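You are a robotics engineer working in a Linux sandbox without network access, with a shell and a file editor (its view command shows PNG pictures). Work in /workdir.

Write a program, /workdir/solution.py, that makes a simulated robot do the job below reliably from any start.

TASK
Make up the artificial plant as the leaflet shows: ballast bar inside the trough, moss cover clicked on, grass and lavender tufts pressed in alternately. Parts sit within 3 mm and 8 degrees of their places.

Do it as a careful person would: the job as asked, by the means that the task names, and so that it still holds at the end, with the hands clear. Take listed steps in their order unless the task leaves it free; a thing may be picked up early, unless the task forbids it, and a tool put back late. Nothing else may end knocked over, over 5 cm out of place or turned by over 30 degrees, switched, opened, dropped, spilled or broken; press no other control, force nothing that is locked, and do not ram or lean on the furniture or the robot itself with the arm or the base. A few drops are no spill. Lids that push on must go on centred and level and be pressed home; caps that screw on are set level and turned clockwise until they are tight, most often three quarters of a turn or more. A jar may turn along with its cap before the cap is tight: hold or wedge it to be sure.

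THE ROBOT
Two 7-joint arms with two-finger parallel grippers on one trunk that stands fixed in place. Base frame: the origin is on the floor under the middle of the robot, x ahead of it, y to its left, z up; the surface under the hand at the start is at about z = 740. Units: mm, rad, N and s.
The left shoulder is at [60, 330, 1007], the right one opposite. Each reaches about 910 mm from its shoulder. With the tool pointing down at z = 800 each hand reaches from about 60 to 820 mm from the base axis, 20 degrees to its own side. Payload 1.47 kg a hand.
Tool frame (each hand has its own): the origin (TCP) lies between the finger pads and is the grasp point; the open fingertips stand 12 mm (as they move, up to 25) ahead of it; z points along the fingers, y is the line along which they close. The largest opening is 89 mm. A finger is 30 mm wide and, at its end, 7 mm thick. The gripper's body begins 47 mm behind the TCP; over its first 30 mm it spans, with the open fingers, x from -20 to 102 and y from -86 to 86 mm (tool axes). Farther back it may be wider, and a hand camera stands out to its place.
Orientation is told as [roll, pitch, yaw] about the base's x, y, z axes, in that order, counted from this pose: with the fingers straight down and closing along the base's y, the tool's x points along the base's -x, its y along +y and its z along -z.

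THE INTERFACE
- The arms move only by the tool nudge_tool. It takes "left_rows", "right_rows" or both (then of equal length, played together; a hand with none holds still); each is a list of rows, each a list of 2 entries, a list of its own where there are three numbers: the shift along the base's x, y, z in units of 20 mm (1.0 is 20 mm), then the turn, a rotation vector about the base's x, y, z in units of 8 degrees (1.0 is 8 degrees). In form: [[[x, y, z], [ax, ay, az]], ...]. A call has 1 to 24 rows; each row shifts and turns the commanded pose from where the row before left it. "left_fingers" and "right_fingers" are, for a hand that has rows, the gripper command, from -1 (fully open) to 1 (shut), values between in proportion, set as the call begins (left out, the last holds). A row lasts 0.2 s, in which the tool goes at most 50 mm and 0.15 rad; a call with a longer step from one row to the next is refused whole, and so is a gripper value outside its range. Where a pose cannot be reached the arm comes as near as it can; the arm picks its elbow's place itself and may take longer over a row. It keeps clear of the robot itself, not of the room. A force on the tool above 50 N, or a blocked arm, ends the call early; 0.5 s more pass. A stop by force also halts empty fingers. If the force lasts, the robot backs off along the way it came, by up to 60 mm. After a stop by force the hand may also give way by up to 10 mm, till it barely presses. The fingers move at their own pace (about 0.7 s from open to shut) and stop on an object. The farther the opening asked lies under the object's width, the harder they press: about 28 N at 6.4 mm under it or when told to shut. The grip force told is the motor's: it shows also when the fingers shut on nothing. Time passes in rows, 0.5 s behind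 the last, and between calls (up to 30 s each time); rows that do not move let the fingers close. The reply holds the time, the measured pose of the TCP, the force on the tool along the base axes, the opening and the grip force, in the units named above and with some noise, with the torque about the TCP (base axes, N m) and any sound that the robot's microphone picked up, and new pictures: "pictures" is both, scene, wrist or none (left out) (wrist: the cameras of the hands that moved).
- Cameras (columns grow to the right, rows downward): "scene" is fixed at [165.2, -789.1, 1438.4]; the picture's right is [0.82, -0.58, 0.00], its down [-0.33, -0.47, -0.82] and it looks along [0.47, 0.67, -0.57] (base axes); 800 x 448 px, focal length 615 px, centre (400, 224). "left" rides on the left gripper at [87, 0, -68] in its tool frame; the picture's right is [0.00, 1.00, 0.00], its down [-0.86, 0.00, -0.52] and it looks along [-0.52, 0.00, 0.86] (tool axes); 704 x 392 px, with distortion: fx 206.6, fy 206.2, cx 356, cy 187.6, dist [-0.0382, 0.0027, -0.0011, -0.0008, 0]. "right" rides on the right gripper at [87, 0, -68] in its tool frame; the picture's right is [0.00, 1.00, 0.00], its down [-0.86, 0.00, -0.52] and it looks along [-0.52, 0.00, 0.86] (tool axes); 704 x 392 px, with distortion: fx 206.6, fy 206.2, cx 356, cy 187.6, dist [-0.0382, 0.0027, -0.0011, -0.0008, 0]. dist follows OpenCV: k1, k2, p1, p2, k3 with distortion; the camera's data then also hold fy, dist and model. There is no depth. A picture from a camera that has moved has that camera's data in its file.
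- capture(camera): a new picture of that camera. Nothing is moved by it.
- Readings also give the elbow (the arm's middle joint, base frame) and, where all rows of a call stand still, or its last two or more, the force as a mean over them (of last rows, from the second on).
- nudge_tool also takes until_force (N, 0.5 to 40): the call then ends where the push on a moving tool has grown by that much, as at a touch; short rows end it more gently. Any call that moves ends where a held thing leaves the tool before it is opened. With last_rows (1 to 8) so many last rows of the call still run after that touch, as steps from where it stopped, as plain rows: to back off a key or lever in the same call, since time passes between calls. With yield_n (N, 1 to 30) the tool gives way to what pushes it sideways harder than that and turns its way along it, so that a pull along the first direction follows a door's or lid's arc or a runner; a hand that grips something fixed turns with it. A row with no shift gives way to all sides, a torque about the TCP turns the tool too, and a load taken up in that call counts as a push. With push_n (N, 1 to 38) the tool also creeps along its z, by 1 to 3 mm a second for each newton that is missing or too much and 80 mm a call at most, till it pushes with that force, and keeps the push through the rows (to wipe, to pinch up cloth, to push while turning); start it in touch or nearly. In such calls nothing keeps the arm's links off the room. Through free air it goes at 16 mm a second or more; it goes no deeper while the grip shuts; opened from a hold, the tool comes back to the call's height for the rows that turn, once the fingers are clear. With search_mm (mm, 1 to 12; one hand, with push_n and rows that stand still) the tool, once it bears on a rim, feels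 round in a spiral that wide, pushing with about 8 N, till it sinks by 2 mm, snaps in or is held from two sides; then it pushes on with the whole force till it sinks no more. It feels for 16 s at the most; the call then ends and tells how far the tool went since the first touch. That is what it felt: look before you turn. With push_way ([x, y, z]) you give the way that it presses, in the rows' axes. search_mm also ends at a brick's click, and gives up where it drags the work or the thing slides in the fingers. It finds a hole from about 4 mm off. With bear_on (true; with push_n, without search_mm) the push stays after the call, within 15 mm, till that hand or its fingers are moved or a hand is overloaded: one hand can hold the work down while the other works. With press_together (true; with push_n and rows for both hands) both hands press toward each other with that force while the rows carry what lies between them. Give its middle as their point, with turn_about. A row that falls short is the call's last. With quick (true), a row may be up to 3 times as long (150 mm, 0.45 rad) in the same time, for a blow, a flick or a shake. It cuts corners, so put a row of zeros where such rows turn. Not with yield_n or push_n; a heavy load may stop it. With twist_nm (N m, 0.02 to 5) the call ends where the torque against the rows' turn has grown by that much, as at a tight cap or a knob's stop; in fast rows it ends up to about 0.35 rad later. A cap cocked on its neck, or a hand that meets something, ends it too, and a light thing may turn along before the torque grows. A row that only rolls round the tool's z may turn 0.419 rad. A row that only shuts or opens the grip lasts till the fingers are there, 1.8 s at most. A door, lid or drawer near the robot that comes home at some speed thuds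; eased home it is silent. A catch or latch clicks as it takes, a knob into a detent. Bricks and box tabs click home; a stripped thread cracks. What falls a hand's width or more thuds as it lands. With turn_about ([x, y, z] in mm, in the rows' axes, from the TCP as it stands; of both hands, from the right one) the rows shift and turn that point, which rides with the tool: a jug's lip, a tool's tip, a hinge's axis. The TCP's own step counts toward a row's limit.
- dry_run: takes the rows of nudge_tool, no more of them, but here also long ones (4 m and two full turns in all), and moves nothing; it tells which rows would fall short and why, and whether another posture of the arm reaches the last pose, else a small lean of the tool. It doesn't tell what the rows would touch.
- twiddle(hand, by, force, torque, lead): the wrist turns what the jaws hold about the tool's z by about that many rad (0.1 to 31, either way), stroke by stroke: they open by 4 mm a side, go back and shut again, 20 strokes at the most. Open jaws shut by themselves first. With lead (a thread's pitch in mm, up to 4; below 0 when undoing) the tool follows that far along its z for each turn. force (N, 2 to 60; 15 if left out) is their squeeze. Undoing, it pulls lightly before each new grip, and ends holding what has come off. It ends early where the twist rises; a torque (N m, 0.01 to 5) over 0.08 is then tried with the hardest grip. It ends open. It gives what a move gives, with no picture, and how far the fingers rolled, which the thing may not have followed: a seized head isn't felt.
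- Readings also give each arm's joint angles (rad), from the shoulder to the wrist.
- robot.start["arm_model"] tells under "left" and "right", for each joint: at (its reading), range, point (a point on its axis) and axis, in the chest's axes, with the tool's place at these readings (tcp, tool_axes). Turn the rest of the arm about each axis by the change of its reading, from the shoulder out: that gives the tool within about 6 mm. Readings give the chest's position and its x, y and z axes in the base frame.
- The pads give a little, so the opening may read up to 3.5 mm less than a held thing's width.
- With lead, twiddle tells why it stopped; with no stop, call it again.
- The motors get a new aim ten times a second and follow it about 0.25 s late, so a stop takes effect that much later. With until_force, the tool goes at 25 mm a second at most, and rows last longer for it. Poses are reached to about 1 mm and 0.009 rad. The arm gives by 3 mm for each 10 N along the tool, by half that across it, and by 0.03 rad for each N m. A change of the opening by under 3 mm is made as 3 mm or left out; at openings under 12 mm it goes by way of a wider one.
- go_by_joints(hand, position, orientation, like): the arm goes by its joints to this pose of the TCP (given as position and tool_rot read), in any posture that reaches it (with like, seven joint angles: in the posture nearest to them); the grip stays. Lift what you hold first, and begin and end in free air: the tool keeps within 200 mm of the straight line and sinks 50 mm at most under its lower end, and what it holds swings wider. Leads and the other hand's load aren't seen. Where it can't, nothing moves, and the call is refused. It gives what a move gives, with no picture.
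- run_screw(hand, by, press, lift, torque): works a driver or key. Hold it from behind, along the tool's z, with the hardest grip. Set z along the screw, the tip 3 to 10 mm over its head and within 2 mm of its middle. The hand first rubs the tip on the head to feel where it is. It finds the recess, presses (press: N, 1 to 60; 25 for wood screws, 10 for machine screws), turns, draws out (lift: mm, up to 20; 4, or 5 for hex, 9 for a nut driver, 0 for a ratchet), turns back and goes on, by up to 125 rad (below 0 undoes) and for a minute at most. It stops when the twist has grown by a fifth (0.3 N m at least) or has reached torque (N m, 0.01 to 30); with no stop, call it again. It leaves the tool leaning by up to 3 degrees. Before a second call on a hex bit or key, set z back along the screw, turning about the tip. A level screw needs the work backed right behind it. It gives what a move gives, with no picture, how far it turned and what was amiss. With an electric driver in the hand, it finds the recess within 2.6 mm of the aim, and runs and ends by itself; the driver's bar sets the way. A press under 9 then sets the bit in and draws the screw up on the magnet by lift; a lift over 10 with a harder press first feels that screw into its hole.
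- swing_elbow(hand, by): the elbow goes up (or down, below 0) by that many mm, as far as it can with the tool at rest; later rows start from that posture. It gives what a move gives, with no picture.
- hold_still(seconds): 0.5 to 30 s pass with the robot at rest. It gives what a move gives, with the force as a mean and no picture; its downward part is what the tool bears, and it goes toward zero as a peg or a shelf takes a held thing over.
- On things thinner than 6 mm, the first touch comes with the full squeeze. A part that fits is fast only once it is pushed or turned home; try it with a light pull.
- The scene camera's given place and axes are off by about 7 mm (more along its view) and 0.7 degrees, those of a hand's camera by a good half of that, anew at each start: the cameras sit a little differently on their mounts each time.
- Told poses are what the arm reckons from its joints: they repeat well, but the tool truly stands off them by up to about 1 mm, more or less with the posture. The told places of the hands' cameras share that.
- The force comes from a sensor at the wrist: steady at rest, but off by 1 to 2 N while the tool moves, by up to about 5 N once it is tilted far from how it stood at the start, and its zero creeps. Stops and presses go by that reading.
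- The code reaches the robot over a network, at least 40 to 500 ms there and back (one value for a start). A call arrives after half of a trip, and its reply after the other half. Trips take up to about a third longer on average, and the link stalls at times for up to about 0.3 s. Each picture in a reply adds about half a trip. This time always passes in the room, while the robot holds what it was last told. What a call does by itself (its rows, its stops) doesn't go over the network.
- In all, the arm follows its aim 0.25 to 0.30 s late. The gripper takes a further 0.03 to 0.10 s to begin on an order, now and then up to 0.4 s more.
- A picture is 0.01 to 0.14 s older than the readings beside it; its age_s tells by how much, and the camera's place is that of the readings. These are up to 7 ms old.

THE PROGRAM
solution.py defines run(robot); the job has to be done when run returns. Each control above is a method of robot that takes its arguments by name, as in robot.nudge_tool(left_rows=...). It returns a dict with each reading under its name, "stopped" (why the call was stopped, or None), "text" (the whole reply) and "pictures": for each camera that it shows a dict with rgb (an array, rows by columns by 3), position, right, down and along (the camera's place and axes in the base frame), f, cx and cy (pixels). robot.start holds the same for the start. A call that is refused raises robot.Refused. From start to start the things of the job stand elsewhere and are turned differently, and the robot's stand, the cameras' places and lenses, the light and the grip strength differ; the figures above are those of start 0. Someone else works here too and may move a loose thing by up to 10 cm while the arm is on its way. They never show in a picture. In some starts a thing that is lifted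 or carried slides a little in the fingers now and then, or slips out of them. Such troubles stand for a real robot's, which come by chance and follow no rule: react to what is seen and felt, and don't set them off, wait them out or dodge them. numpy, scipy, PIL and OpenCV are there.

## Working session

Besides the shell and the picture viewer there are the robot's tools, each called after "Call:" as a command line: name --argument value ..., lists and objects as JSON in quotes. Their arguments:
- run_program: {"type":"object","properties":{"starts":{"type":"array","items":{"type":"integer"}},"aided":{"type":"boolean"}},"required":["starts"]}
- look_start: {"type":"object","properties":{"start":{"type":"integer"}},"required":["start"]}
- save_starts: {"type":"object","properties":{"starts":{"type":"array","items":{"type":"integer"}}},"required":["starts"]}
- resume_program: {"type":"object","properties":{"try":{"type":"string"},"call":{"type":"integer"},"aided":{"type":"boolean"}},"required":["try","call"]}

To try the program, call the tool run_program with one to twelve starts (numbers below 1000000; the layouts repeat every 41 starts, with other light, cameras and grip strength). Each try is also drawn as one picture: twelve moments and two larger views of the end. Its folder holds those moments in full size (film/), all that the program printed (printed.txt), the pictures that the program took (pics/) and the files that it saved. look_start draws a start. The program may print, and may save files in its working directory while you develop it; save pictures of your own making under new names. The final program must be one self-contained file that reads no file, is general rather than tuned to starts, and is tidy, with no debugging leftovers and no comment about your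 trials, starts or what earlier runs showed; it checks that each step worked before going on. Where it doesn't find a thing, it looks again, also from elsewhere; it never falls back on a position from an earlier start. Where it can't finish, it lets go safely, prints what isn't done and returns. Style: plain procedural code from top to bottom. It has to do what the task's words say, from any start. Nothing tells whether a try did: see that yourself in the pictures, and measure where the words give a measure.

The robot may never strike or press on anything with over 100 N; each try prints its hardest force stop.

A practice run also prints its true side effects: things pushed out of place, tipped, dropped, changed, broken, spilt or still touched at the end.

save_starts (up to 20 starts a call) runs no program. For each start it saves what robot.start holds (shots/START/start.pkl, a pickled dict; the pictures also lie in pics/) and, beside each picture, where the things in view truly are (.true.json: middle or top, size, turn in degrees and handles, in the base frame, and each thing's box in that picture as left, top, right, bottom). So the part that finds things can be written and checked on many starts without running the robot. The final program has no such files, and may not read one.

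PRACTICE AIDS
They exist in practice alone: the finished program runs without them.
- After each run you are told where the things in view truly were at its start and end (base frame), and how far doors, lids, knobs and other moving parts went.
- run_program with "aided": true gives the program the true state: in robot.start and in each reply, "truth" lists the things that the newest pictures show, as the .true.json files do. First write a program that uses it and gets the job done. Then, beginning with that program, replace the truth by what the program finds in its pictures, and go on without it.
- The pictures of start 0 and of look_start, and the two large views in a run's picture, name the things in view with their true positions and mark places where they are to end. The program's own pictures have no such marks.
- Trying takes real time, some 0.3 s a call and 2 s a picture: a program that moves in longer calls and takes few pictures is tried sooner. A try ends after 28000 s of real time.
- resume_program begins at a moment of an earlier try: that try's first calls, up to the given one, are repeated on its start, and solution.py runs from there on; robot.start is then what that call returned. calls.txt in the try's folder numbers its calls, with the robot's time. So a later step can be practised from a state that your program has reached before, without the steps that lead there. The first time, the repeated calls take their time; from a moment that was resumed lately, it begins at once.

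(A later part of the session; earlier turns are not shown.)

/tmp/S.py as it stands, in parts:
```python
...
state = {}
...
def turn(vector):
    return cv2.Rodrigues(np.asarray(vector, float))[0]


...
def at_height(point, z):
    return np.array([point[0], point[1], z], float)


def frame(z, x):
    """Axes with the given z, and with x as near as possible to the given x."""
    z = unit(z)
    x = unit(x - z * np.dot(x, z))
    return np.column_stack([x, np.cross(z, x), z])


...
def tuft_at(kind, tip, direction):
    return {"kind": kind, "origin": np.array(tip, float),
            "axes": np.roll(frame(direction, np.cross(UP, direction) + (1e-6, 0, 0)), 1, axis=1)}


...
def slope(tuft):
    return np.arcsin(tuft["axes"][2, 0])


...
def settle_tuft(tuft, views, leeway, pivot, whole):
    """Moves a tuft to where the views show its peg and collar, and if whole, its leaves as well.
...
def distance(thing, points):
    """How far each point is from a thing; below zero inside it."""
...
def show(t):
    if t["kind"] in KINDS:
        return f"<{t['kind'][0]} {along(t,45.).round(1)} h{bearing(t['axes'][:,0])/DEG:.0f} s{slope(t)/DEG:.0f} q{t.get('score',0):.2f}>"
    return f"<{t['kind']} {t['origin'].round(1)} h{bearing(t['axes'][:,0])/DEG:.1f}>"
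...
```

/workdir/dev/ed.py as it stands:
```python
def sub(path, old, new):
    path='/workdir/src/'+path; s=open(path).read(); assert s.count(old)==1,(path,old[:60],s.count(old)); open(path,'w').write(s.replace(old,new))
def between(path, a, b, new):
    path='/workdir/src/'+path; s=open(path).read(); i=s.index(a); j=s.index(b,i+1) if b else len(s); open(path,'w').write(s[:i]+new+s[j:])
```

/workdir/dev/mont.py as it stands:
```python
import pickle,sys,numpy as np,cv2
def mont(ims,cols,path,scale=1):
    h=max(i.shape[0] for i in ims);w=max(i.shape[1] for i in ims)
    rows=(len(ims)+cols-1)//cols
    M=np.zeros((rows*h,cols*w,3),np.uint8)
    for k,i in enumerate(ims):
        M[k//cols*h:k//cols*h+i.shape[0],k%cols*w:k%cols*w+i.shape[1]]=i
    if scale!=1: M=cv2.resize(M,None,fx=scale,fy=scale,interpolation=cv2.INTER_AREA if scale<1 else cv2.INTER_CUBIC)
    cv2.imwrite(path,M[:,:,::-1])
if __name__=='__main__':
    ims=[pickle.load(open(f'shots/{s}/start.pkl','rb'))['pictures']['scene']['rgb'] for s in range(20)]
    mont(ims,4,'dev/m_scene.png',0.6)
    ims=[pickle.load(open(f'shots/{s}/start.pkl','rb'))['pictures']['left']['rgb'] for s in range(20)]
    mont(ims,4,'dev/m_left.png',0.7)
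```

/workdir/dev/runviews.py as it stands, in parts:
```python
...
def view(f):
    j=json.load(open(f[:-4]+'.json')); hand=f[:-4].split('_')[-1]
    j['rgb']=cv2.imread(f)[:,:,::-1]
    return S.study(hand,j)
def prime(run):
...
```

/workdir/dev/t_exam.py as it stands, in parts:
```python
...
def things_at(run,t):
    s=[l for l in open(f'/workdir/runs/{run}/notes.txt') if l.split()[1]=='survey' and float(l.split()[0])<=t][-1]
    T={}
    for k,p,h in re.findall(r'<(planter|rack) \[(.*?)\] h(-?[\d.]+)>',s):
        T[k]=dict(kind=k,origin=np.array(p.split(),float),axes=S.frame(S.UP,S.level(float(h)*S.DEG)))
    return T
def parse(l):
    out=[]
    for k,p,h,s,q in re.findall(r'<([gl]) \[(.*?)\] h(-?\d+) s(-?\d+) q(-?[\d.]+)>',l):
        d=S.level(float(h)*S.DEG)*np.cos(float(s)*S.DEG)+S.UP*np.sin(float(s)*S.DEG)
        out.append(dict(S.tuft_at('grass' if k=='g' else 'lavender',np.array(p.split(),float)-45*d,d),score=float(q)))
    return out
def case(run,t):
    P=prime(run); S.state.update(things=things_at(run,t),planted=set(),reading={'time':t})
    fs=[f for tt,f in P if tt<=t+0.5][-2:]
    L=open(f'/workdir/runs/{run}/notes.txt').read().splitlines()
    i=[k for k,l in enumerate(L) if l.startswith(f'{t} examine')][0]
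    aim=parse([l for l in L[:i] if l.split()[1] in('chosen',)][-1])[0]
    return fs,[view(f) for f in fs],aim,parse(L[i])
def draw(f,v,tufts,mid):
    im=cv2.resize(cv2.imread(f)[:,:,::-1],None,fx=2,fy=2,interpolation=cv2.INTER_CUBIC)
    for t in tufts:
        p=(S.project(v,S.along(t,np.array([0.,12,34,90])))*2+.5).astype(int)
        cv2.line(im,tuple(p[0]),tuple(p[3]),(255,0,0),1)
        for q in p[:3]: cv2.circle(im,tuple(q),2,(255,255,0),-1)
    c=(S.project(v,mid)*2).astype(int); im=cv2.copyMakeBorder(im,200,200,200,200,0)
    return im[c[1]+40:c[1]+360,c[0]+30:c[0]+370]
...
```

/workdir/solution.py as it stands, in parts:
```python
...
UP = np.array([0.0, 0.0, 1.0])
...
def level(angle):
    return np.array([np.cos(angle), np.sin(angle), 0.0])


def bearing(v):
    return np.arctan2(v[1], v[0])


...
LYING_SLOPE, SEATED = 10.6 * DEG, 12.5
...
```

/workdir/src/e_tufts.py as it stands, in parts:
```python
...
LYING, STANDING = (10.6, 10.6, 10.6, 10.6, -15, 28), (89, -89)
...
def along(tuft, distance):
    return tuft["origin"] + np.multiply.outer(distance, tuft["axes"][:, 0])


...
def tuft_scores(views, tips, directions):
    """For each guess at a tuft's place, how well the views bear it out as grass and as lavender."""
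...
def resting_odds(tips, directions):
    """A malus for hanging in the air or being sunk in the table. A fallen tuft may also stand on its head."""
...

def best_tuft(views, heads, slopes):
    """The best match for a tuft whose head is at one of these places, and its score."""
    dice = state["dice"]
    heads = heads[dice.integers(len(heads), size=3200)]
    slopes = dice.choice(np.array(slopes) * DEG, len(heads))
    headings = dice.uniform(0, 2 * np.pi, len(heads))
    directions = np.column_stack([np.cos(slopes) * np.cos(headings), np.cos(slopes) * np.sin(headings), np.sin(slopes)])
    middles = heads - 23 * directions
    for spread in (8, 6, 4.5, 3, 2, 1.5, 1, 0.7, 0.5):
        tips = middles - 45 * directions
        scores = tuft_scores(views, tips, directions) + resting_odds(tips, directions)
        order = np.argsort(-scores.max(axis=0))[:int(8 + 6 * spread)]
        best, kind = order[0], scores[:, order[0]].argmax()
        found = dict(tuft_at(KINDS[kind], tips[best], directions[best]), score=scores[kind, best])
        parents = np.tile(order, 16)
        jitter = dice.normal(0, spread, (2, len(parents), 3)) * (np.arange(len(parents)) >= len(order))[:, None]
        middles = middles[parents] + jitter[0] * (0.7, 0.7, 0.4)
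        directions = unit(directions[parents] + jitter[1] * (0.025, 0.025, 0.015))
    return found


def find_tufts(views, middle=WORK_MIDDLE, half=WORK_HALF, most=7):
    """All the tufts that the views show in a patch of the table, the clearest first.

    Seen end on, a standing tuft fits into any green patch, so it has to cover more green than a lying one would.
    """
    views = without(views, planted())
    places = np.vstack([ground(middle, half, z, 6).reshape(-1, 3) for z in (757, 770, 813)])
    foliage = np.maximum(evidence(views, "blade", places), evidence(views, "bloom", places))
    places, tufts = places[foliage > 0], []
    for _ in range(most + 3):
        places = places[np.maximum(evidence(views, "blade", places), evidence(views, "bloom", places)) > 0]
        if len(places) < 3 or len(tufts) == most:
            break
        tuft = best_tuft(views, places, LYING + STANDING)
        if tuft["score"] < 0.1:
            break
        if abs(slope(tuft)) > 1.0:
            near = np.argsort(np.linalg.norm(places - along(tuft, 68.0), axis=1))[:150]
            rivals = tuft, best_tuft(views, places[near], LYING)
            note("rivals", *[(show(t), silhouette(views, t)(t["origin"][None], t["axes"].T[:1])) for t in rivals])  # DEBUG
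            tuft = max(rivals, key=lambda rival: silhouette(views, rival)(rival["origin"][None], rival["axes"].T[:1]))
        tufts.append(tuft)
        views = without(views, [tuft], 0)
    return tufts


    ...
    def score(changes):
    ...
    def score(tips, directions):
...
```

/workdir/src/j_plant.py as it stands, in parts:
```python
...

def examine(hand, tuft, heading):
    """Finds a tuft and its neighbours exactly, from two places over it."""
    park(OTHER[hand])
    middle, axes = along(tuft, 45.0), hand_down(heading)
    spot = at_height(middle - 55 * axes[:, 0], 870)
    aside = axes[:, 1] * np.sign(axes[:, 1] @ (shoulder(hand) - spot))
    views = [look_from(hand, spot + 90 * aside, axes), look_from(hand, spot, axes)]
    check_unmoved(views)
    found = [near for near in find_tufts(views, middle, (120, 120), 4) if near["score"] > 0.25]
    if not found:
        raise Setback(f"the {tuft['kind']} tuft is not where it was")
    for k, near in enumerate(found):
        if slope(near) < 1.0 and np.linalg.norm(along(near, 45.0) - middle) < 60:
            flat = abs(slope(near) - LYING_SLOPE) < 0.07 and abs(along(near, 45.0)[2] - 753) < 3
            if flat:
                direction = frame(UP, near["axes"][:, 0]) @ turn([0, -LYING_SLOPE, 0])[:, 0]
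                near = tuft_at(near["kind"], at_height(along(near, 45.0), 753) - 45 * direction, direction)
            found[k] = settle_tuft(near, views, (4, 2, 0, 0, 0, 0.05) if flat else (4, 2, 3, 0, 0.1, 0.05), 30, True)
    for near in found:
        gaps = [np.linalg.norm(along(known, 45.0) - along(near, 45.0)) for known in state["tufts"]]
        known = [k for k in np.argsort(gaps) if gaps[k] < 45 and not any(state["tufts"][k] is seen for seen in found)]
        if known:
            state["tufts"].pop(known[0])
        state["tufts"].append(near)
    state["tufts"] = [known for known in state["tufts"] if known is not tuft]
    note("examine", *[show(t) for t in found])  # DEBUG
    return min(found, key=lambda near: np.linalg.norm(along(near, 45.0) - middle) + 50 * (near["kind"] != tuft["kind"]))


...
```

```bash
cd /workdir && cat dev/t_exam.py dev/runviews.py dev/lib.py dev/judge.py dev/debug.py dev/build.py; ls runs | tail -30
```

```text
import sys,glob,re; sys.path.insert(0,'/workdir/dev')
from runviews import *
from mont import mont
np.set_printoptions(precision=2,suppress=True,linewidth=220)
S.note=lambda *a:None
def things_at(run,t):
    s=[l for l in open(f'/workdir/runs/{run}/notes.txt') if l.split()[1]=='survey' and float(l.split()[0])<=t][-1]
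    T={}
    for k,p,h in re.findall(r'<(planter|rack) \[(.*?)\] h(-?[\d.]+)>',s):
        T[k]=dict(kind=k,origin=np.array(p.split(),float),axes=S.frame(S.UP,S.level(float(h)*S.DEG)))
    return T
def parse(l):
    out=[]
    for k,p,h,s,q in re.findall(r'<([gl]) \[(.*?)\] h(-?\d+) s(-?\d+) q(-?[\d.]+)>',l):
        d=S.level(float(h)*S.DEG)*np.cos(float(s)*S.DEG)+S.UP*np.sin(float(s)*S.DEG)
        out.append(dict(S.tuft_at('grass' if k=='g' else 'lavender',np.array(p.split(),float)-45*d,d),score=float(q)))
    return out
def case(run,t):
    P=prime(run); S.state.update(things=things_at(run,t),planted=set(),reading={'time':t})
    fs=[f for tt,f in P if tt<=t+0.5][-2:]
    L=open(f'/workdir/runs/{run}/notes.txt').read().splitlines()
    i=[k for k,l in enumerate(L) if l.startswith(f'{t} examine')][0]
    aim=parse([l for l in L[:i] if l.split()[1] in('chosen',)][-1])[0]
    return fs,[view(f) for f in fs],aim,parse(L[i])
def draw(f,v,tufts,mid):
    im=cv2.resize(cv2.imread(f)[:,:,::-1],None,fx=2,fy=2,interpolation=cv2.INTER_CUBIC)
    for t in tufts:
        p=(S.project(v,S.along(t,np.array([0.,12,34,90])))*2+.5).astype(int)
        cv2.line(im,tuple(p[0]),tuple(p[3]),(255,0,0),1)
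        for q in p[:3]: cv2.circle(im,tuple(q),2,(255,255,0),-1)
    c=(S.project(v,mid)*2).astype(int); im=cv2.copyMakeBorder(im,200,200,200,200,0)
    return im[c[1]+40:c[1]+360,c[0]+30:c[0]+370]
if __name__=='__main__':
    ims=[]
    for run,t in (('031_start142',404),('032_start160',820),('033_start165',657),('033_start165',1262)):
        fs,views,aim,found=case(run,t)
        ims+=[draw(f,v,found,S.along(aim,45.)) for f,v in zip(fs,views)]
    mont(ims,4,'/workdir/dev/a.png',1)
import glob,json,cv2,numpy as np,re
from lib import S,reset
def pics(run):
    fs=sorted(glob.glob(f"/workdir/runs/{run}/pics/*.png"),key=lambda f:int(f.split("/")[-1].split("_")[0]))[3:]
    caps=[float(l.split()[1]) for l in open(f'/workdir/runs/{run}/calls.txt') if 'capture' in l]
    return list(zip(caps,fs))
def view(f):
    j=json.load(open(f[:-4]+'.json')); hand=f[:-4].split('_')[-1]
    j['rgb']=cv2.imread(f)[:,:,::-1]
    return S.study(hand,j)
def prime(run):
    reset()
    P=pics(run)
    for t,f in P[:4]: view(f)
    for l in open(f'/workdir/runs/{run}/notes.txt'):
        m=re.match(r'\d+ calibrate (\w+) \[(.*?)\]',l)
        if m: S.state['mount'][m[1]]=np.array(m[2].split(),float)
    return P
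import glob,sys,types
S=types.ModuleType('S')
def build(pattern='/workdir/src/*.py'):
    return ''.join(open(f).read() for f in sorted(glob.glob(pattern)))
open('/tmp/S.py','w').write(build()+open('/workdir/dev/debug.py').read())
sys.path.insert(0,'/tmp')
import os; cwd=os.getcwd(); os.chdir("/tmp"); import S; os.chdir(cwd); S.NOTES=sys.stdout
import numpy as np
def reset():
    S.state.update(dice=np.random.default_rng(0),table={},mount={h:np.zeros(6) for h in S.HANDS})
import sys,glob,re
for d in sorted(glob.glob(f'/workdir/runs/{sys.argv[1]}_*')):
    p=open(d+'/printed.txt').read().strip().splitlines()
    print(d.split('/')[-1], len(open(d+'/calls.txt').readlines()), '|', ' '.join(l.replace('Setback: ','') for l in p)[:600])


import pickle, time
np.set_printoptions(precision=2, suppress=True, linewidth=200)
KEPT = []
NOTES = open("notes.txt", "w")
def note(*items):
    print(f"{state['reading']['time']:.0f}", *[f"{i:.2f}" if isinstance(i, float) else i for i in items], file=NOTES, flush=True)
def show(t):
    if t["kind"] in KINDS:
        return f"<{t['kind'][0]} {along(t,45.).round(1)} h{bearing(t['axes'][:,0])/DEG:.0f} s{slope(t)/DEG:.0f} q{t.get('score',0):.2f}>"
    return f"<{t['kind']} {t['origin'].round(1)} h{bearing(t['axes'][:,0])/DEG:.1f}>"
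def keep(tag, **data):
    if "views" in data:
        data["views"] = [dict(v, classes={}, tint=v["tint"].astype(np.float16)) for v in data["views"]]
    KEPT.append(1)
    data.update(tag=tag, mount=dict(state["mount"]), truth=state["reading"].get("truth"))
    if len(KEPT) <= 8:
        pickle.dump(data, open(f"keep_{len(KEPT):02d}_{tag}.pkl", "wb"))
def true_tuft(hand, camera=None):
    if "truth" not in state["reading"]: return None
    r = state["robot"].capture(camera=camera or hand)
    p, a = pose(hand)
    ts = sorted([t for t in r.get("truth", []) if "tuft" in t["name"] and "rack" not in t["name"]], key=lambda t: np.linalg.norm(p - t["centre"]))
    if not ts: return None
    t = ts[0]
    return t["name"][0], t["centre"], t["yaw"], t["tilt"], (np.array(t["centre"]) - p) @ a, gap(hand), state["reading"][hand + "_gripper_force"]
import glob,sys
s=''.join(open(f).read()+'\n' for f in sorted(glob.glob('/workdir/src/*.py'))).rstrip()+'\n'
if 'final' in sys.argv: s=''.join(l for l in s.splitlines(True) if not l.rstrip().endswith('# DEBUG'))
else: s+=open('/workdir/dev/debug.py').read()
for extra in [a for a in sys.argv[1:] if a.endswith('.py')]: s+=open(extra).read()
open('/workdir/solution.py','w').write(s); compile(s,'solution.py','exec'); print(len(s.splitlines()),'lines')
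031_start149
031_start150
032_start151
032_start152
032_start153
032_start154
032_start155
032_start156
032_start157
032_start158
032_start159
032_start160
032_start161
032_start162
033_start158
033_start164
033_start165
033_start166
033_start167
033_start168
033_start169
033_start170
033_start171
033_start172
033_start173
033_start174
034_start155
035_start114
036_start118
037_start118
```

```bash
cd /workdir && cat dev/ed.py && python3 - <<'EOF'
import sys; sys.path.insert(0,'dev')
from ed import *
sub('e_tufts.py','''def best_tuft(views, heads, slopes):
    """The best match for a tuft whose head is at one of these places, and its score."""
''','''def overlap(tips, directions, tufts):
    """A malus for running through the tufts that are already known."""
    points = tips[:, None] + np.array([15.0, 30, 45])[:, None] * directions[:, None]
    return sum(0.3 * (-distance(tuft, points).min(axis=1) / 4).clip(0, 1) for tuft in tufts)


def best_tuft(views, heads, slopes, known):
    """The best match for a tuft whose head is at one of these places, and its score."""
''')
sub('e_tufts.py',"scores = tuft_scores(views, tips, directions) + resting_odds(tips, directions)\n","scores = tuft_scores(views, tips, directions) + resting_odds(tips, directions) - overlap(tips, directions, known)\n")
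sub('e_tufts.py',"tuft = best_tuft(views, places, LYING + STANDING)","tuft = best_tuft(views, places, LYING + STANDING, tufts)")
sub('e_tufts.py',"best_tuft(views, places[near], LYING)","best_tuft(views, places[near], LYING, tufts)")
EOF
cat > dev/t_exam2.py <<'EOF'
import sys; sys.path.insert(0,'/workdir/dev')
from t_exam import *
import time
ims=[]
real=S.overlap
for run,t in (('031_start142',404),('032_start160',820),('033_start165',657),('033_start165',1262)):
    fs,views,aim,found=case(run,t)
    if run=='031_start142':
        P=prime(run); S.state.update(things=things_at(run,t),planted=set(),reading={'time':t})
        fs=[f for tt,f in P if tt<=t+2][-2:]; views=[view(f) for f in fs]; print([tt for tt,f in P if t-20<tt<t+20])
    print(run,t,'aim',S.show(aim),'was',[S.show(f) for f in found])
    for name,fn in (('old',lambda a,b,c:0),('new',real)):
        S.overlap=fn
        for k in range(3):
            t0=time.time(); f=S.find_tufts(views,S.along(aim,45.),(120,120),4)
            print('  ',name,[S.show(x) for x in f],round(time.time()-t0,1))
    ims+=[draw(ff,v,f,S.along(aim,45.)) for ff,v in zip(fs,views)]
mont(ims,4,'/workdir/dev/a.png',1)
EOF
python3 dev/t_exam2.py
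```

```text
def sub(path, old, new):
    path='/workdir/src/'+path; s=open(path).read(); assert s.count(old)==1,(path,old[:60],s.count(old)); open(path,'w').write(s.replace(old,new))
def between(path, a, b, new):
    path='/workdir/src/'+path; s=open(path).read(); i=s.index(a); j=s.index(b,i+1) if b else len(s); open(path,'w').write(s[:i]+new+s[j:])
[402.6, 404.7]
031_start142 404 aim <g [768.1 171.6 751.8] h56 s9 q0.40> was ['<g [769.7 174.9 752.1] h47 s-21 q1.62>', '<l [725.4 256.7 764.5] h3 s-8 q0.44>']
   old ['<g [767.5 171.9 751.8] h53 s10 q0.61>', '<l [725.5 255.1 768. ] h4 s-15 q0.44>'] 0.2
   old ['<g [767.6 172.  751.9] h53 s9 q0.62>', '<l [725.8 255.8 765.9] h3 s-10 q0.44>'] 0.1
   old ['<g [767.6 172.2 751.8] h54 s10 q0.61>', '<l [724.9 256.3 765.3] h5 s-15 q0.43>'] 0.1
   new ['<g [767.1 171.3 751.8] h53 s9 q0.61>', '<l [725.7 257.2 762.9] h4 s-10 q0.44>'] 0.1
   new ['<g [768.  173.2 752.1] h53 s9 q0.61>', '<l [725.3 255.3 766.8] h4 s-16 q0.44>'] 0.1
   new ['<g [767.6 172.3 752.2] h54 s10 q0.61>', '<l [725.7 254.5 769. ] h2 s-8 q0.44>'] 0.1
032_start160 820 aim <g [673.5 285.7 785.6] h-161 s-80 q0.27> was ['<l [712.  183.1 752.2] h125 s10 q0.59>', '<l [664.7 333.6 764.6] h31 s-10 q1.49>', '<g [672.4 302.6 760.9] h-87 s-16 q0.58>']
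   old ['<l [711.4 182.4 752.2] h126 s9 q0.59>', '<l [689.4 376.9 752.2] h-99 s8 q0.36>', '<g [650.9 270.4 757.7] h37 s21 q0.36>', '<g [665.3 338.  751.9] h-131 s10 q0.17>'] 0.5
   old ['<l [711.2 182.  751.5] h127 s9 q0.59>', '<l [677.8 377.1 751.7] h-71 s10 q0.44>', '<g [650.7 270.5 759.1] h37 s22 q0.35>', '<l [665.3 325.3 756.9] h-76 s10 q0.22>'] 0.4
   old ['<l [710.7 182.8 752.5] h127 s9 q0.59>', '<l [686.6 376.4 751.8] h-90 s9 q0.41>', '<g [650.5 270.9 761.1] h35 s-13 q0.36>', '<l [659.6 324.  764.8] h-89 s26 q0.22>'] 0.4
   new ['<l [711.1 182.2 752.1] h126 s9 q0.59>', '<l [685.5 376.5 751.8] h-88 s9 q0.40>', '<g [649.8 270.1 761.9] h34 s-15 q0.35>', '<l [662.4 327.  752. ] h-99 s10 q0.21>'] 0.4
   new ['<l [711.9 182.2 751.9] h127 s9 q0.59>', '<l [663.1 332.9 769.2] h32 s-14 q0.44>', '<g [669.4 301.1 751.7] h-101 s9 q0.38>', '<g [644.  269.8 785.7] h-130 s-77 q0.23>'] 0.4
   new ['<l [711.2 182.  751.6] h127 s9 q0.60>', '<g [662.6 281.7 785.8] h-32 s-80 q0.36>', '<l [663.6 333.1 772. ] h32 s-20 q0.41>', '<g [645.8 270.6 786.2] h-131 s-78 q0.22>'] 0.4
033_start165 657 aim <g [496.2 -22.5 751.9] h-37 s9 q0.48> was ['<l [564.9  -6.7 751.7] h-180 s9 q0.54>', '<g [536.6 -26.  752. ] h-167 s11 q0.30>']
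   old ['<l [564.4  -7.1 752. ] h179 s10 q0.55>', '<g [530.7 -23.7 751.7] h-163 s9 q0.62>'] 0.3
   old ['<l [564.2  -7.1 751.9] h178 s9 q0.54>', '<g [530.  -22.7 752.2] h-165 s10 q0.62>'] 0.2
   old ['<g [493.  -21.8 752.1] h-38 s10 q0.54>', '<l [564.1  -6.9 751.7] h179 s9 q0.57>'] 0.2
   new ['<l [564.1  -7.3 752. ] h179 s9 q0.55>', '<g [530.5 -24.4 751.6] h-170 s11 q0.57>'] 0.2
   new ['<l [564.1  -6.9 752. ] h178 s10 q0.55>', '<g [533.2 -24.7 751.8] h-167 s10 q0.58>'] 0.2
   new ['<l [564.3  -7.  752.5] h179 s9 q0.55>', '<g [533.5 -24.9 752. ] h-166 s10 q0.57>'] 0.2
033_start165 1262 aim <g [552.4  37.9 751.7] h157 s9 q0.43> was ['<l [587.8  27.4 753.5] h151 s11 q1.68>', '<g [557.1  35.4 751. ] h150 s11 q0.22>']
   old ['<l [590.   24.4 751.9] h149 s10 q0.69>', '<g [544.2  39.3 752. ] h144 s9 q0.61>', '<l [536.9  71.2 786.5] h-157 s-76 q0.19>'] 0.4
   old ['<l [590.9  24.4 751.7] h148 s11 q0.69>', '<g [544.6  39.5 751.8] h147 s9 q0.61>', '<l [536.2  70.6 786.7] h-163 s-77 q0.19>'] 0.3
   old ['<l [590.7  24.3 751.7] h149 s10 q0.68>', '<g [544.   40.4 751.9] h145 s9 q0.61>', '<l [536.3  71.4 786. ] h-158 s-77 q0.19>'] 0.3
   new ['<l [589.9  23.8 751.3] h150 s8 q0.68>', '<g [544.7  39.  751.7] h137 s9 q0.59>', '<l [536.3  73.1 786.5] h-173 s-76 q0.19>'] 0.3
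   new ['<l [589.6  24.4 751.2] h149 s8 q0.68>', '<g [527.3  69.5 751.7] h-88 s9 q0.59>'] 0.1
   new ['<l [590.7  24.4 752.1] h149 s10 q0.69>', '<g [546.4  38.6 751.9] h143 s11 q0.61>', '<l [536.2  70.9 786.2] h-152 s-77 q0.19>'] 0.3
```

View /workdir/dev/a.png

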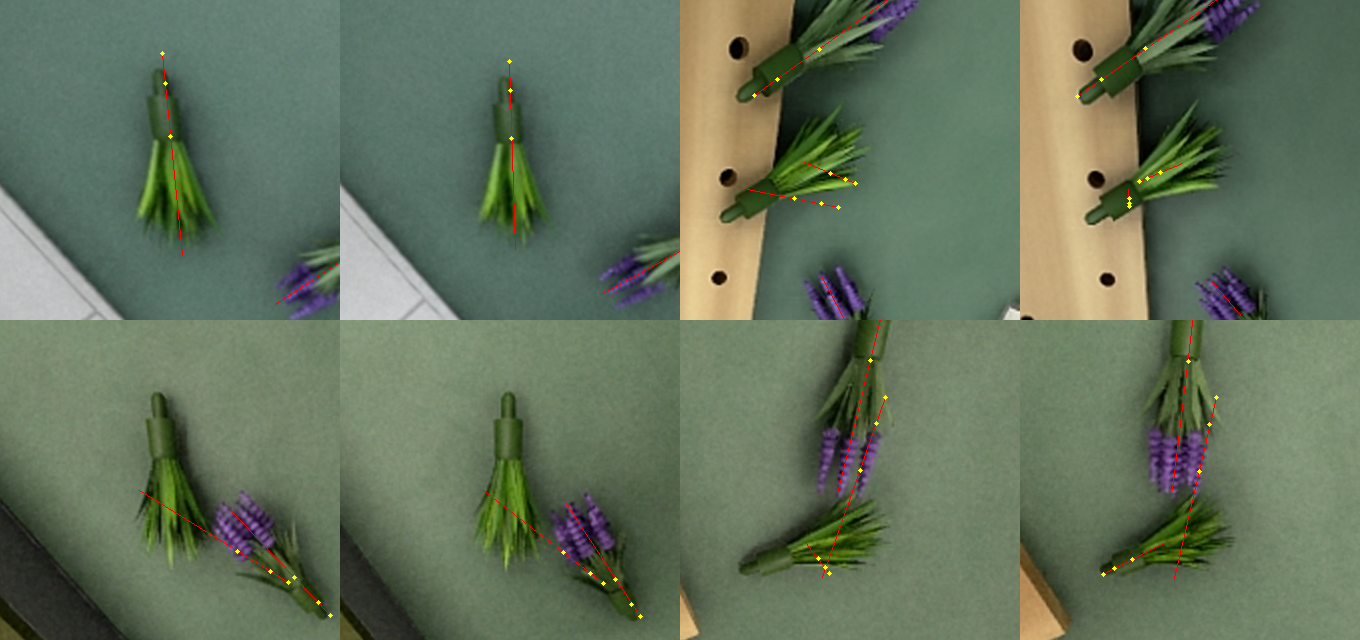

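```bash
cd /workdir && python3 - <<'EOF'
import sys; sys.path.insert(0,'dev')
from ed import *
sub('e_tufts.py',"0.3 * (-distance(tuft, points).min(axis=1) / 4).clip(0, 1)","0.25 * (1 - distance(tuft, points).min(axis=1) / 8).clip(0, 1)")
EOF
python3 dev/t_exam2.py | grep -v old
```

```text
[402.6, 404.7]
031_start142 404 aim <g [768.1 171.6 751.8] h56 s9 q0.40> was ['<g [769.7 174.9 752.1] h47 s-21 q1.62>', '<l [725.4 256.7 764.5] h3 s-8 q0.44>']
   new ['<g [767.1 171.3 751.8] h53 s9 q0.61>', '<l [725.7 257.2 762.9] h4 s-10 q0.44>'] 0.2
   new ['<g [768.  173.2 752.1] h53 s9 q0.61>', '<l [725.3 255.3 766.8] h4 s-16 q0.44>'] 0.2
   new ['<g [767.6 172.3 752.2] h54 s10 q0.61>', '<l [725.7 254.5 769. ] h2 s-8 q0.44>'] 0.2
032_start160 820 aim <g [673.5 285.7 785.6] h-161 s-80 q0.27> was ['<l [712.  183.1 752.2] h125 s10 q0.59>', '<l [664.7 333.6 764.6] h31 s-10 q1.49>', '<g [672.4 302.6 760.9] h-87 s-16 q0.58>']
   new ['<l [711.1 182.2 752.1] h126 s9 q0.59>', '<l [685.5 376.5 751.8] h-88 s9 q0.40>', '<g [652.7 268.7 751.7] h30 s9 q0.36>', '<g [669.6 342.8 776.2] h-130 s-16 q0.14>'] 0.5
   new ['<l [711.9 182.2 751.9] h127 s9 q0.59>', '<l [663.1 332.9 769.2] h32 s-14 q0.44>', '<g [651.8 269.6 752.2] h38 s9 q0.37>'] 0.3
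   new ['<l [711.2 182.  751.8] h127 s9 q0.60>', '<l [679.8 377.8 752. ] h-74 s9 q0.44>', '<g [650.7 270.7 758.8] h37 s16 q0.36>', '<g [668.4 343.1 773.1] h-129 s-19 q0.15>'] 0.5
033_start165 657 aim <g [496.2 -22.5 751.9] h-37 s9 q0.48> was ['<l [564.9  -6.7 751.7] h-180 s9 q0.54>', '<g [536.6 -26.  752. ] h-167 s11 q0.30>']
   new ['<l [564.1  -7.3 752. ] h179 s9 q0.55>', '<g [498.2 -22.5 752.1] h-32 s10 q0.58>'] 0.3
   new ['<l [564.1  -6.9 752. ] h178 s10 q0.55>', '<g [498.5 -22.2 751.9] h-31 s9 q0.58>'] 0.3
   new ['<l [564.3  -7.  752.5] h179 s9 q0.55>', '<g [498.6 -22.  751.8] h-32 s10 q0.58>', '<g [ 556.8 -158.8  825.5] h87 s32 q0.10>'] 0.3
033_start165 1262 aim <g [552.4  37.9 751.7] h157 s9 q0.43> was ['<l [587.8  27.4 753.5] h151 s11 q1.68>', '<g [557.1  35.4 751. ] h150 s11 q0.22>']
   new ['<l [589.9  23.8 751.3] h150 s8 q0.68>', '<g [527.5  68.3 751.8] h-86 s11 q0.59>'] 0.1
   new ['<l [589.9  24.4 751.8] h149 s10 q0.70>', '<g [527.   68.3 751.9] h-87 s10 q0.60>'] 0.1
   new ['<l [589.6  24.4 751.2] h149 s8 q0.68>', '<g [527.2  69.5 752.3] h-88 s11 q0.59>'] 0.1
```

```bash
cd /workdir && cat > dev/t_exam3.py <<'EOF'
import sys; sys.path.insert(0,'/workdir/dev')
from t_exam import *
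import os
def both(near,views):
    d=S.frame(S.UP,near["axes"][:,0])@S.turn([0,-S.LYING_SLOPE,0])[:,0]
    flat=S.tuft_at(near["kind"],S.at_height(S.along(near,45.),753)-45*d,d)
    a=S.settle_tuft(flat,views,(4,2,0,0,0,0.05),30,True); b=S.settle_tuft(near,views,(4,2,3,0,0.1,0.05),30,True)
    return a,b
for d in sorted(glob.glob('/workdir/runs/03[123]_*')):
    run=d.split('/')[-1]
    L=open(d+'/notes.txt').read().splitlines()
    for l in L:
        if l.split()[1]=='examine':
            f=parse(l); t=int(l.split()[0])
            odd=[x for x in f if x['score']>0.9 and (abs(S.slope(x)-S.LYING_SLOPE)>0.01) and S.slope(x)<1]
            if not odd: continue
            P=prime(run); S.state.update(things=things_at(run,t),planted=set(),reading={'time':t})
            caps=[(tt,ff) for tt,ff in P if tt<=t+1.0][-2:]
            views=[view(ff) for _,ff in caps]
            base=np.linalg.norm(views[0]['eye']-views[1]['eye'])
            for x in odd:
                a,b=both(x,views)
                print(run,t,round(base),S.show(x),'| flat',S.show(a),'| free',S.show(b),round(b['score']-a['score'],2))
EOF
timeout 550 python3 dev/t_exam3.py
```

```text
031_start141 974 89 <l [521.8 312.9 762.9] h75 s-15 q1.46> | flat <l [520.8 312.3 752.9] h76 s11 q0.81> | free <l [520.8 312.7 763.1] h76 s-15 q1.47> 0.66
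031_start141 1338 91 <l [546.  219.9 771.5] h-128 s15 q1.78> | flat <l [545.7 217.7 753.4] h-126 s11 q0.97> | free <l [546.5 220.9 773. ] h-129 s16 q1.78> 0.8
031_start142 404 46 <g [769.7 174.9 752.1] h47 s-21 q1.62> | flat <g [770.9 174.7 753.1] h55 s11 q1.53> | free <g [771.9 173.3 745.8] h48 s-19 q1.71> 0.18
031_start142 858 85 <l [727.1 259.7 759.2] h3 s-8 q1.50> | flat <l [728.  257.2 753.1] h12 s10 q0.91> | free <l [727.1 259.6 758.2] h4 s-9 q1.49> 0.58
031_start146 194 88 <g [456.4 190.3 753.4] h-96 s10 q1.34> | flat <g [457.2 190.3 753. ] h-95 s11 q1.36> | free <g [457.  188.  745.6] h-95 s-2 q1.47> 0.11
031_start149 900 85 <l [710.4 299.1 759. ] h11 s-10 q1.31> | flat <l [711.6 298.1 753.2] h19 s11 q0.82> | free <l [709.5 299.7 758.8] h11 s-10 q1.31> 0.49
031_start150 678 90 <g [510.5 -49.8 753.8] h-66 s10 q1.21> | flat <g [511.1 -49.9 753.1] h-65 s11 q1.23> | free <g [509.9 -48.8 754.8] h-68 s22 q1.30> 0.07
032_start151 197 90 <g [665.  270.6 756.6] h53 s-18 q1.59> | flat <g [664.6 269.4 752.8] h54 s11 q0.91> | free <g [666.2 269.2 753.8] h51 s-22 q1.60> 0.7
032_start152 755 91 <g [485.3 258.5 753.6] h-125 s-23 q1.59> | flat <g [484.4 258.2 753.1] h-127 s11 q1.00> | free <g [485.4 258.2 753.7] h-125 s-23 q1.61> 0.61
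032_start152 766 90 <g [483.4 260.4 755.5] h-127 s-24 q1.60> | flat <g [483.3 259.8 753.1] h-127 s11 q1.09> | free <g [483.8 260.2 755.4] h-127 s-24 q1.60> 0.51
032_start152 1020 91 <l [469.  360.8 762. ] h147 s-2 q1.61> | flat <l [466.5 363.6 753.7] h147 s11 q1.14> | free <l [468.7 360.3 762. ] h147 s-1 q1.61> 0.47
032_start154 1183 91 <l [633.  280.3 759.6] h-47 s14 q1.51> | flat <l [631.8 280.1 752.9] h-47 s11 q1.46> | free <l [631.1 280.4 759. ] h-47 s14 q1.51> 0.06
032_start156 402 89 <g [541.9 290.4 749.4] h110 s-30 q1.62> | flat <g [541.7 289.6 752.9] h112 s11 q0.90> | free <g [542.2 288.8 747.5] h110 s-30 q1.65> 0.75
032_start157 544 87 <g [411.  286.2 754.7] h77 s-25 q1.49> | flat <g [409.7 280.1 751.8] h82 s11 q0.77> | free <g [410.4 286.5 753.2] h78 s-26 q1.51> 0.74
032_start157 1449 91 <l [375.4 215.6 757.6] h138 s-1 q1.57> | flat <l [373.6 216.7 753.4] h141 s11 q1.25> | free <l [374.6 215.8 756.3] h138 s-1 q1.57> 0.32
032_start160 820 89 <l [664.7 333.6 764.6] h31 s-10 q1.49> | flat <l [666.8 333.7 753.3] h33 s11 q1.09> | free <l [664.2 333.4 764. ] h31 s-8 q1.51> 0.42
032_start160 884 90 <g [657.8 275.1 756.2] h29 s-26 q1.24> | flat <g [653.7 268.4 751.7] h28 s11 q1.01> | free <g [658.  271.2 753.2] h23 s-31 q1.35> 0.34
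032_start160 1023 92 <l [664.2 333.6 765.2] h31 s-7 q1.43> | flat <l [666.3 331.  753.1] h33 s11 q0.79> | free <l [665.2 332.8 763.5] h31 s-8 q1.44> 0.65
032_start162 682 88 <l [537.8 151.3 763.1] h172 s-7 q1.73> | flat <l [536.9 151.8 753.2] h173 s11 q1.04> | free <l [537.5 151.4 763.4] h173 s-8 q1.73> 0.69
033_start158 190 89 <g [571.1  -8.3 753.6] h86 s10 q1.51> | flat <g [571.6  -6.9 753.3] h86 s11 q1.52> | free <g [572.7  -5.9 743.8] h84 s-5 q1.66> 0.14
033_start165 298 89 <g [674.1 143.5 746. ] h117 s1 q1.57> | flat <g [675.6 143.5 752.9] h115 s11 q1.46> | free <g [675.8 145.4 742.3] h112 s-8 q1.62> 0.17
033_start165 548 89 <g [458.8  -7.6 753.8] h-70 s10 q1.22> | flat <g [458.1  -7.5 752.9] h-71 s11 q1.21> | free <g [458.4  -8.3 744. ] h-71 s-2 q1.31> 0.09
033_start166 555 89 <g [583.5 313.2 755.5] h135 s-20 q1.67> | flat <g [584.3 313.9 753. ] h135 s11 q1.07> | free <g [583.9 314.5 755.1] h135 s-21 q1.68> 0.62
033_start169 514 90 <g [628.7 207.  755.3] h-20 s-21 q1.35> | flat <g [621.4 209.5 751.6] h-22 s11 q1.03> | free <g [625.6 209.  748.6] h-18 s-33 q1.50> 0.48
033_start170 429 90 <g [534.6 222.5 759.6] h30 s35 q1.52> | flat <g [536.8 222.1 753.3] h26 s11 q1.30> | free <g [531.7 223.  765.4] h37 s41 q1.64> 0.34
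033_start171 1030 89 <l [367.7 234.8 763.5] h133 s-5 q1.59> | flat <l [370.1 235.7 752.8] h133 s11 q1.02> | free <l [369.4 235.2 763. ] h134 s-3 q1.59> 0.57
```

```bash
cd /workdir && cat > dev/t_exam4.py <<'EOF'
import sys; sys.path.insert(0,'/workdir/dev')
from t_exam import *
def both(near,views):
    d=S.frame(S.UP,near["axes"][:,0])@S.turn([0,-S.LYING_SLOPE,0])[:,0]
    flat=S.tuft_at(near["kind"],S.at_height(S.along(near,45.),753)-45*d,d)
    a=S.settle_tuft(flat,views,(4,2,0,0,0,0.05),30,True); b=S.settle_tuft(near,views,(4,2,3,0,0.1,0.05),30,True)
    return a,b
D=[]
for d in sorted(glob.glob(sys.argv[1])):
    run=d.split('/')[-1]
    L=open(d+'/notes.txt').read().splitlines()
    P=prime(run)
    for l in L:
        if l.split()[1]=='examine':
            f=parse(l); t=int(l.split()[0])
            odd=[x for x in f if x['score']>0.7 and (abs(S.slope(x)-11*S.DEG)<0.01)]
            if not odd: continue
            S.state.update(things=things_at(run,t),planted=set(),reading={'time':t})
            caps=[(tt,ff) for tt,ff in P if tt<=t+1.0][-2:]
            views=[view(ff) for _,ff in caps]
            base=np.linalg.norm(views[0]['eye']-views[1]['eye'])
            for x in odd:
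                a,b=both(x,views); D.append(b['score']-a['score'])
                if D[-1]>0.2 or base<70: print(run,t,round(base),S.show(x),'| flat',S.show(a),'| free',S.show(b),round(D[-1],2))
print(len(D),np.percentile(D,[0,25,50,75,90,99,100]))
EOF
(timeout 550 python3 dev/t_exam4.py '/workdir/runs/031_*' > /tmp/a.txt &  timeout 550 python3 dev/t_exam4.py '/workdir/runs/03[23]_*' > /tmp/b.txt; wait); cat /tmp/a.txt /tmp/b.txt
```

```text
031_start141 1105 41 <l [ 693.7 -132.1  753.1] h-101 s11 q1.63> | flat <l [ 695.5 -129.8  752.5] h-102 s11 q1.63> | free <l [ 693.  -128.8  757. ] h-101 s9 q1.66> 0.03
031_start143 436 64 <g [748.3 165.7 753.8] h-87 s11 q1.29> | flat <g [748.5 166.7 752.8] h-87 s11 q1.30> | free <g [749.1 165.2 744.1] h-86 s-2 q1.41> 0.11
031_start144 416 90 <g [411.1  25.1 753.8] h123 s11 q1.53> | flat <g [411.3  25.  753. ] h123 s11 q1.52> | free <g [410.2  26.3 743.2] h123 s-5 q1.72> 0.2
031_start147 570 65 <g [817.4 286.9 753.3] h-39 s11 q1.20> | flat <g [814.8 287.3 752.6] h-40 s11 q1.20> | free <g [818.9 285.2 750.2] h-36 s-2 q1.32> 0.12
031_start148 342 58 <g [751.2 155.8 753.9] h-78 s11 q1.31> | flat <g [753.1 156.5 753. ] h-77 s11 q1.32> | free <g [754.1 156.6 749.1] h-77 s11 q1.36> 0.03
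031_start150 793 39 <l [ 633.5 -180.2  753.1] h-153 s11 q1.68> | flat <l [ 633.2 -180.3  753. ] h-153 s11 q1.67> | free <l [ 633.3 -180.4  752.4] h-153 s9 q1.67> -0.01
112 [-0.01  0.02  0.06  0.11  0.14  0.2   0.2 ]
032_start151 678 57 <g [767.6  75.  753.6] h-134 s11 q1.54> | flat <g [768.   76.3 752.8] h-134 s11 q1.56> | free <g [767.9  79.7 757.3] h-141 s28 q1.68> 0.11
033_start167 516 13 <g [836.4 232.2 752.9] h-117 s11 q1.16> | flat <g [835.7 232.4 753. ] h-117 s11 q1.16> | free <g [835.4 231.1 753.4] h-123 s20 q1.24> 0.08
206 [-0.01  0.02  0.05  0.11  0.13  0.18  0.19]
```

```bash
cd /workdir && python3 - <<'EOF'
import sys; sys.path.insert(0,'dev')
from ed import *
sub('j_plant.py','''def examine(hand, tuft, heading):''','''def pin_down(tuft, views):
    """A fallen tuft's exact place. It is taken to lie flat unless the views clearly show it propped up."""
    direction = level(bearing(tuft["axes"][:, 0])) * np.cos(LYING_SLOPE) + UP * np.sin(LYING_SLOPE)
    flat = tuft_at(tuft["kind"], at_height(along(tuft, 45.0), 753) - 45 * direction, direction)
    flat = settle_tuft(flat, views, (4, 2, 0, 0, 0, 0.05), 30, True)
    propped = settle_tuft(tuft, views, (4, 2, 3, 0, 0.1, 0.05), 30, True)
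    return propped if propped["score"] > flat["score"] + 0.26 or slope(tuft) < -1.0 else flat


def examine(hand, tuft, heading):''')
between('j_plant.py','''    for k, near in enumerate(found):
        if slope(near) < 1.0''','''    for near in found:
        gaps =''','''    found = [pin_down(near, views) if slope(near) < 1.0 and np.linalg.norm(along(near, 45.0) - middle) < 60 else near
             for near in found]
''')
EOF
python3 dev/build.py && sed -n '/^def pin_down/,/^def sweep_plan/p' solution.py
```

```text
1967 lines
def pin_down(tuft, views):
    """A fallen tuft's exact place. It is taken to lie flat unless the views clearly show it propped up."""
    direction = level(bearing(tuft["axes"][:, 0])) * np.cos(LYING_SLOPE) + UP * np.sin(LYING_SLOPE)
    flat = tuft_at(tuft["kind"], at_height(along(tuft, 45.0), 753) - 45 * direction, direction)
    flat = settle_tuft(flat, views, (4, 2, 0, 0, 0, 0.05), 30, True)
    propped = settle_tuft(tuft, views, (4, 2, 3, 0, 0.1, 0.05), 30, True)
    return propped if propped["score"] > flat["score"] + 0.26 or slope(tuft) < -1.0 else flat


def examine(hand, tuft, heading):
    """Finds a tuft and its neighbours exactly, from two places over it."""
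    park(OTHER[hand])
    middle, axes = along(tuft, 45.0), hand_down(heading)
    spot = at_height(middle - 55 * axes[:, 0], 870)
    aside = axes[:, 1] * np.sign(axes[:, 1] @ (shoulder(hand) - spot))
    views = [look_from(hand, spot + 90 * aside, axes), look_from(hand, spot, axes)]
    check_unmoved(views)
    found = [near for near in find_tufts(views, middle, (120, 120), 4) if near["score"] > 0.25]
    if not found:
        raise Setback(f"the {tuft['kind']} tuft is not where it was")
    found = [pin_down(near, views) if slope(near) < 1.0 and np.linalg.norm(along(near, 45.0) - middle) < 60 else near
             for near in found]
    for near in found:
        gaps = [np.linalg.norm(along(known, 45.0) - along(near, 45.0)) for known in state["tufts"]]
        known = [k for k in np.argsort(gaps) if gaps[k] < 45 and not any(state["tufts"][k] is seen for seen in found)]
        if known:
            state["tufts"].pop(known[0])
        state["tufts"].append(near)
    state["tufts"] = [known for known in state["tufts"] if known is not tuft]
    note("examine", *[show(t) for t in found])  # DEBUG
    return min(found, key=lambda near: np.linalg.norm(along(near, 45.0) - middle) + 50 * (near["kind"] != tuft["kind"]))


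def sweep_plan(tuft):
```

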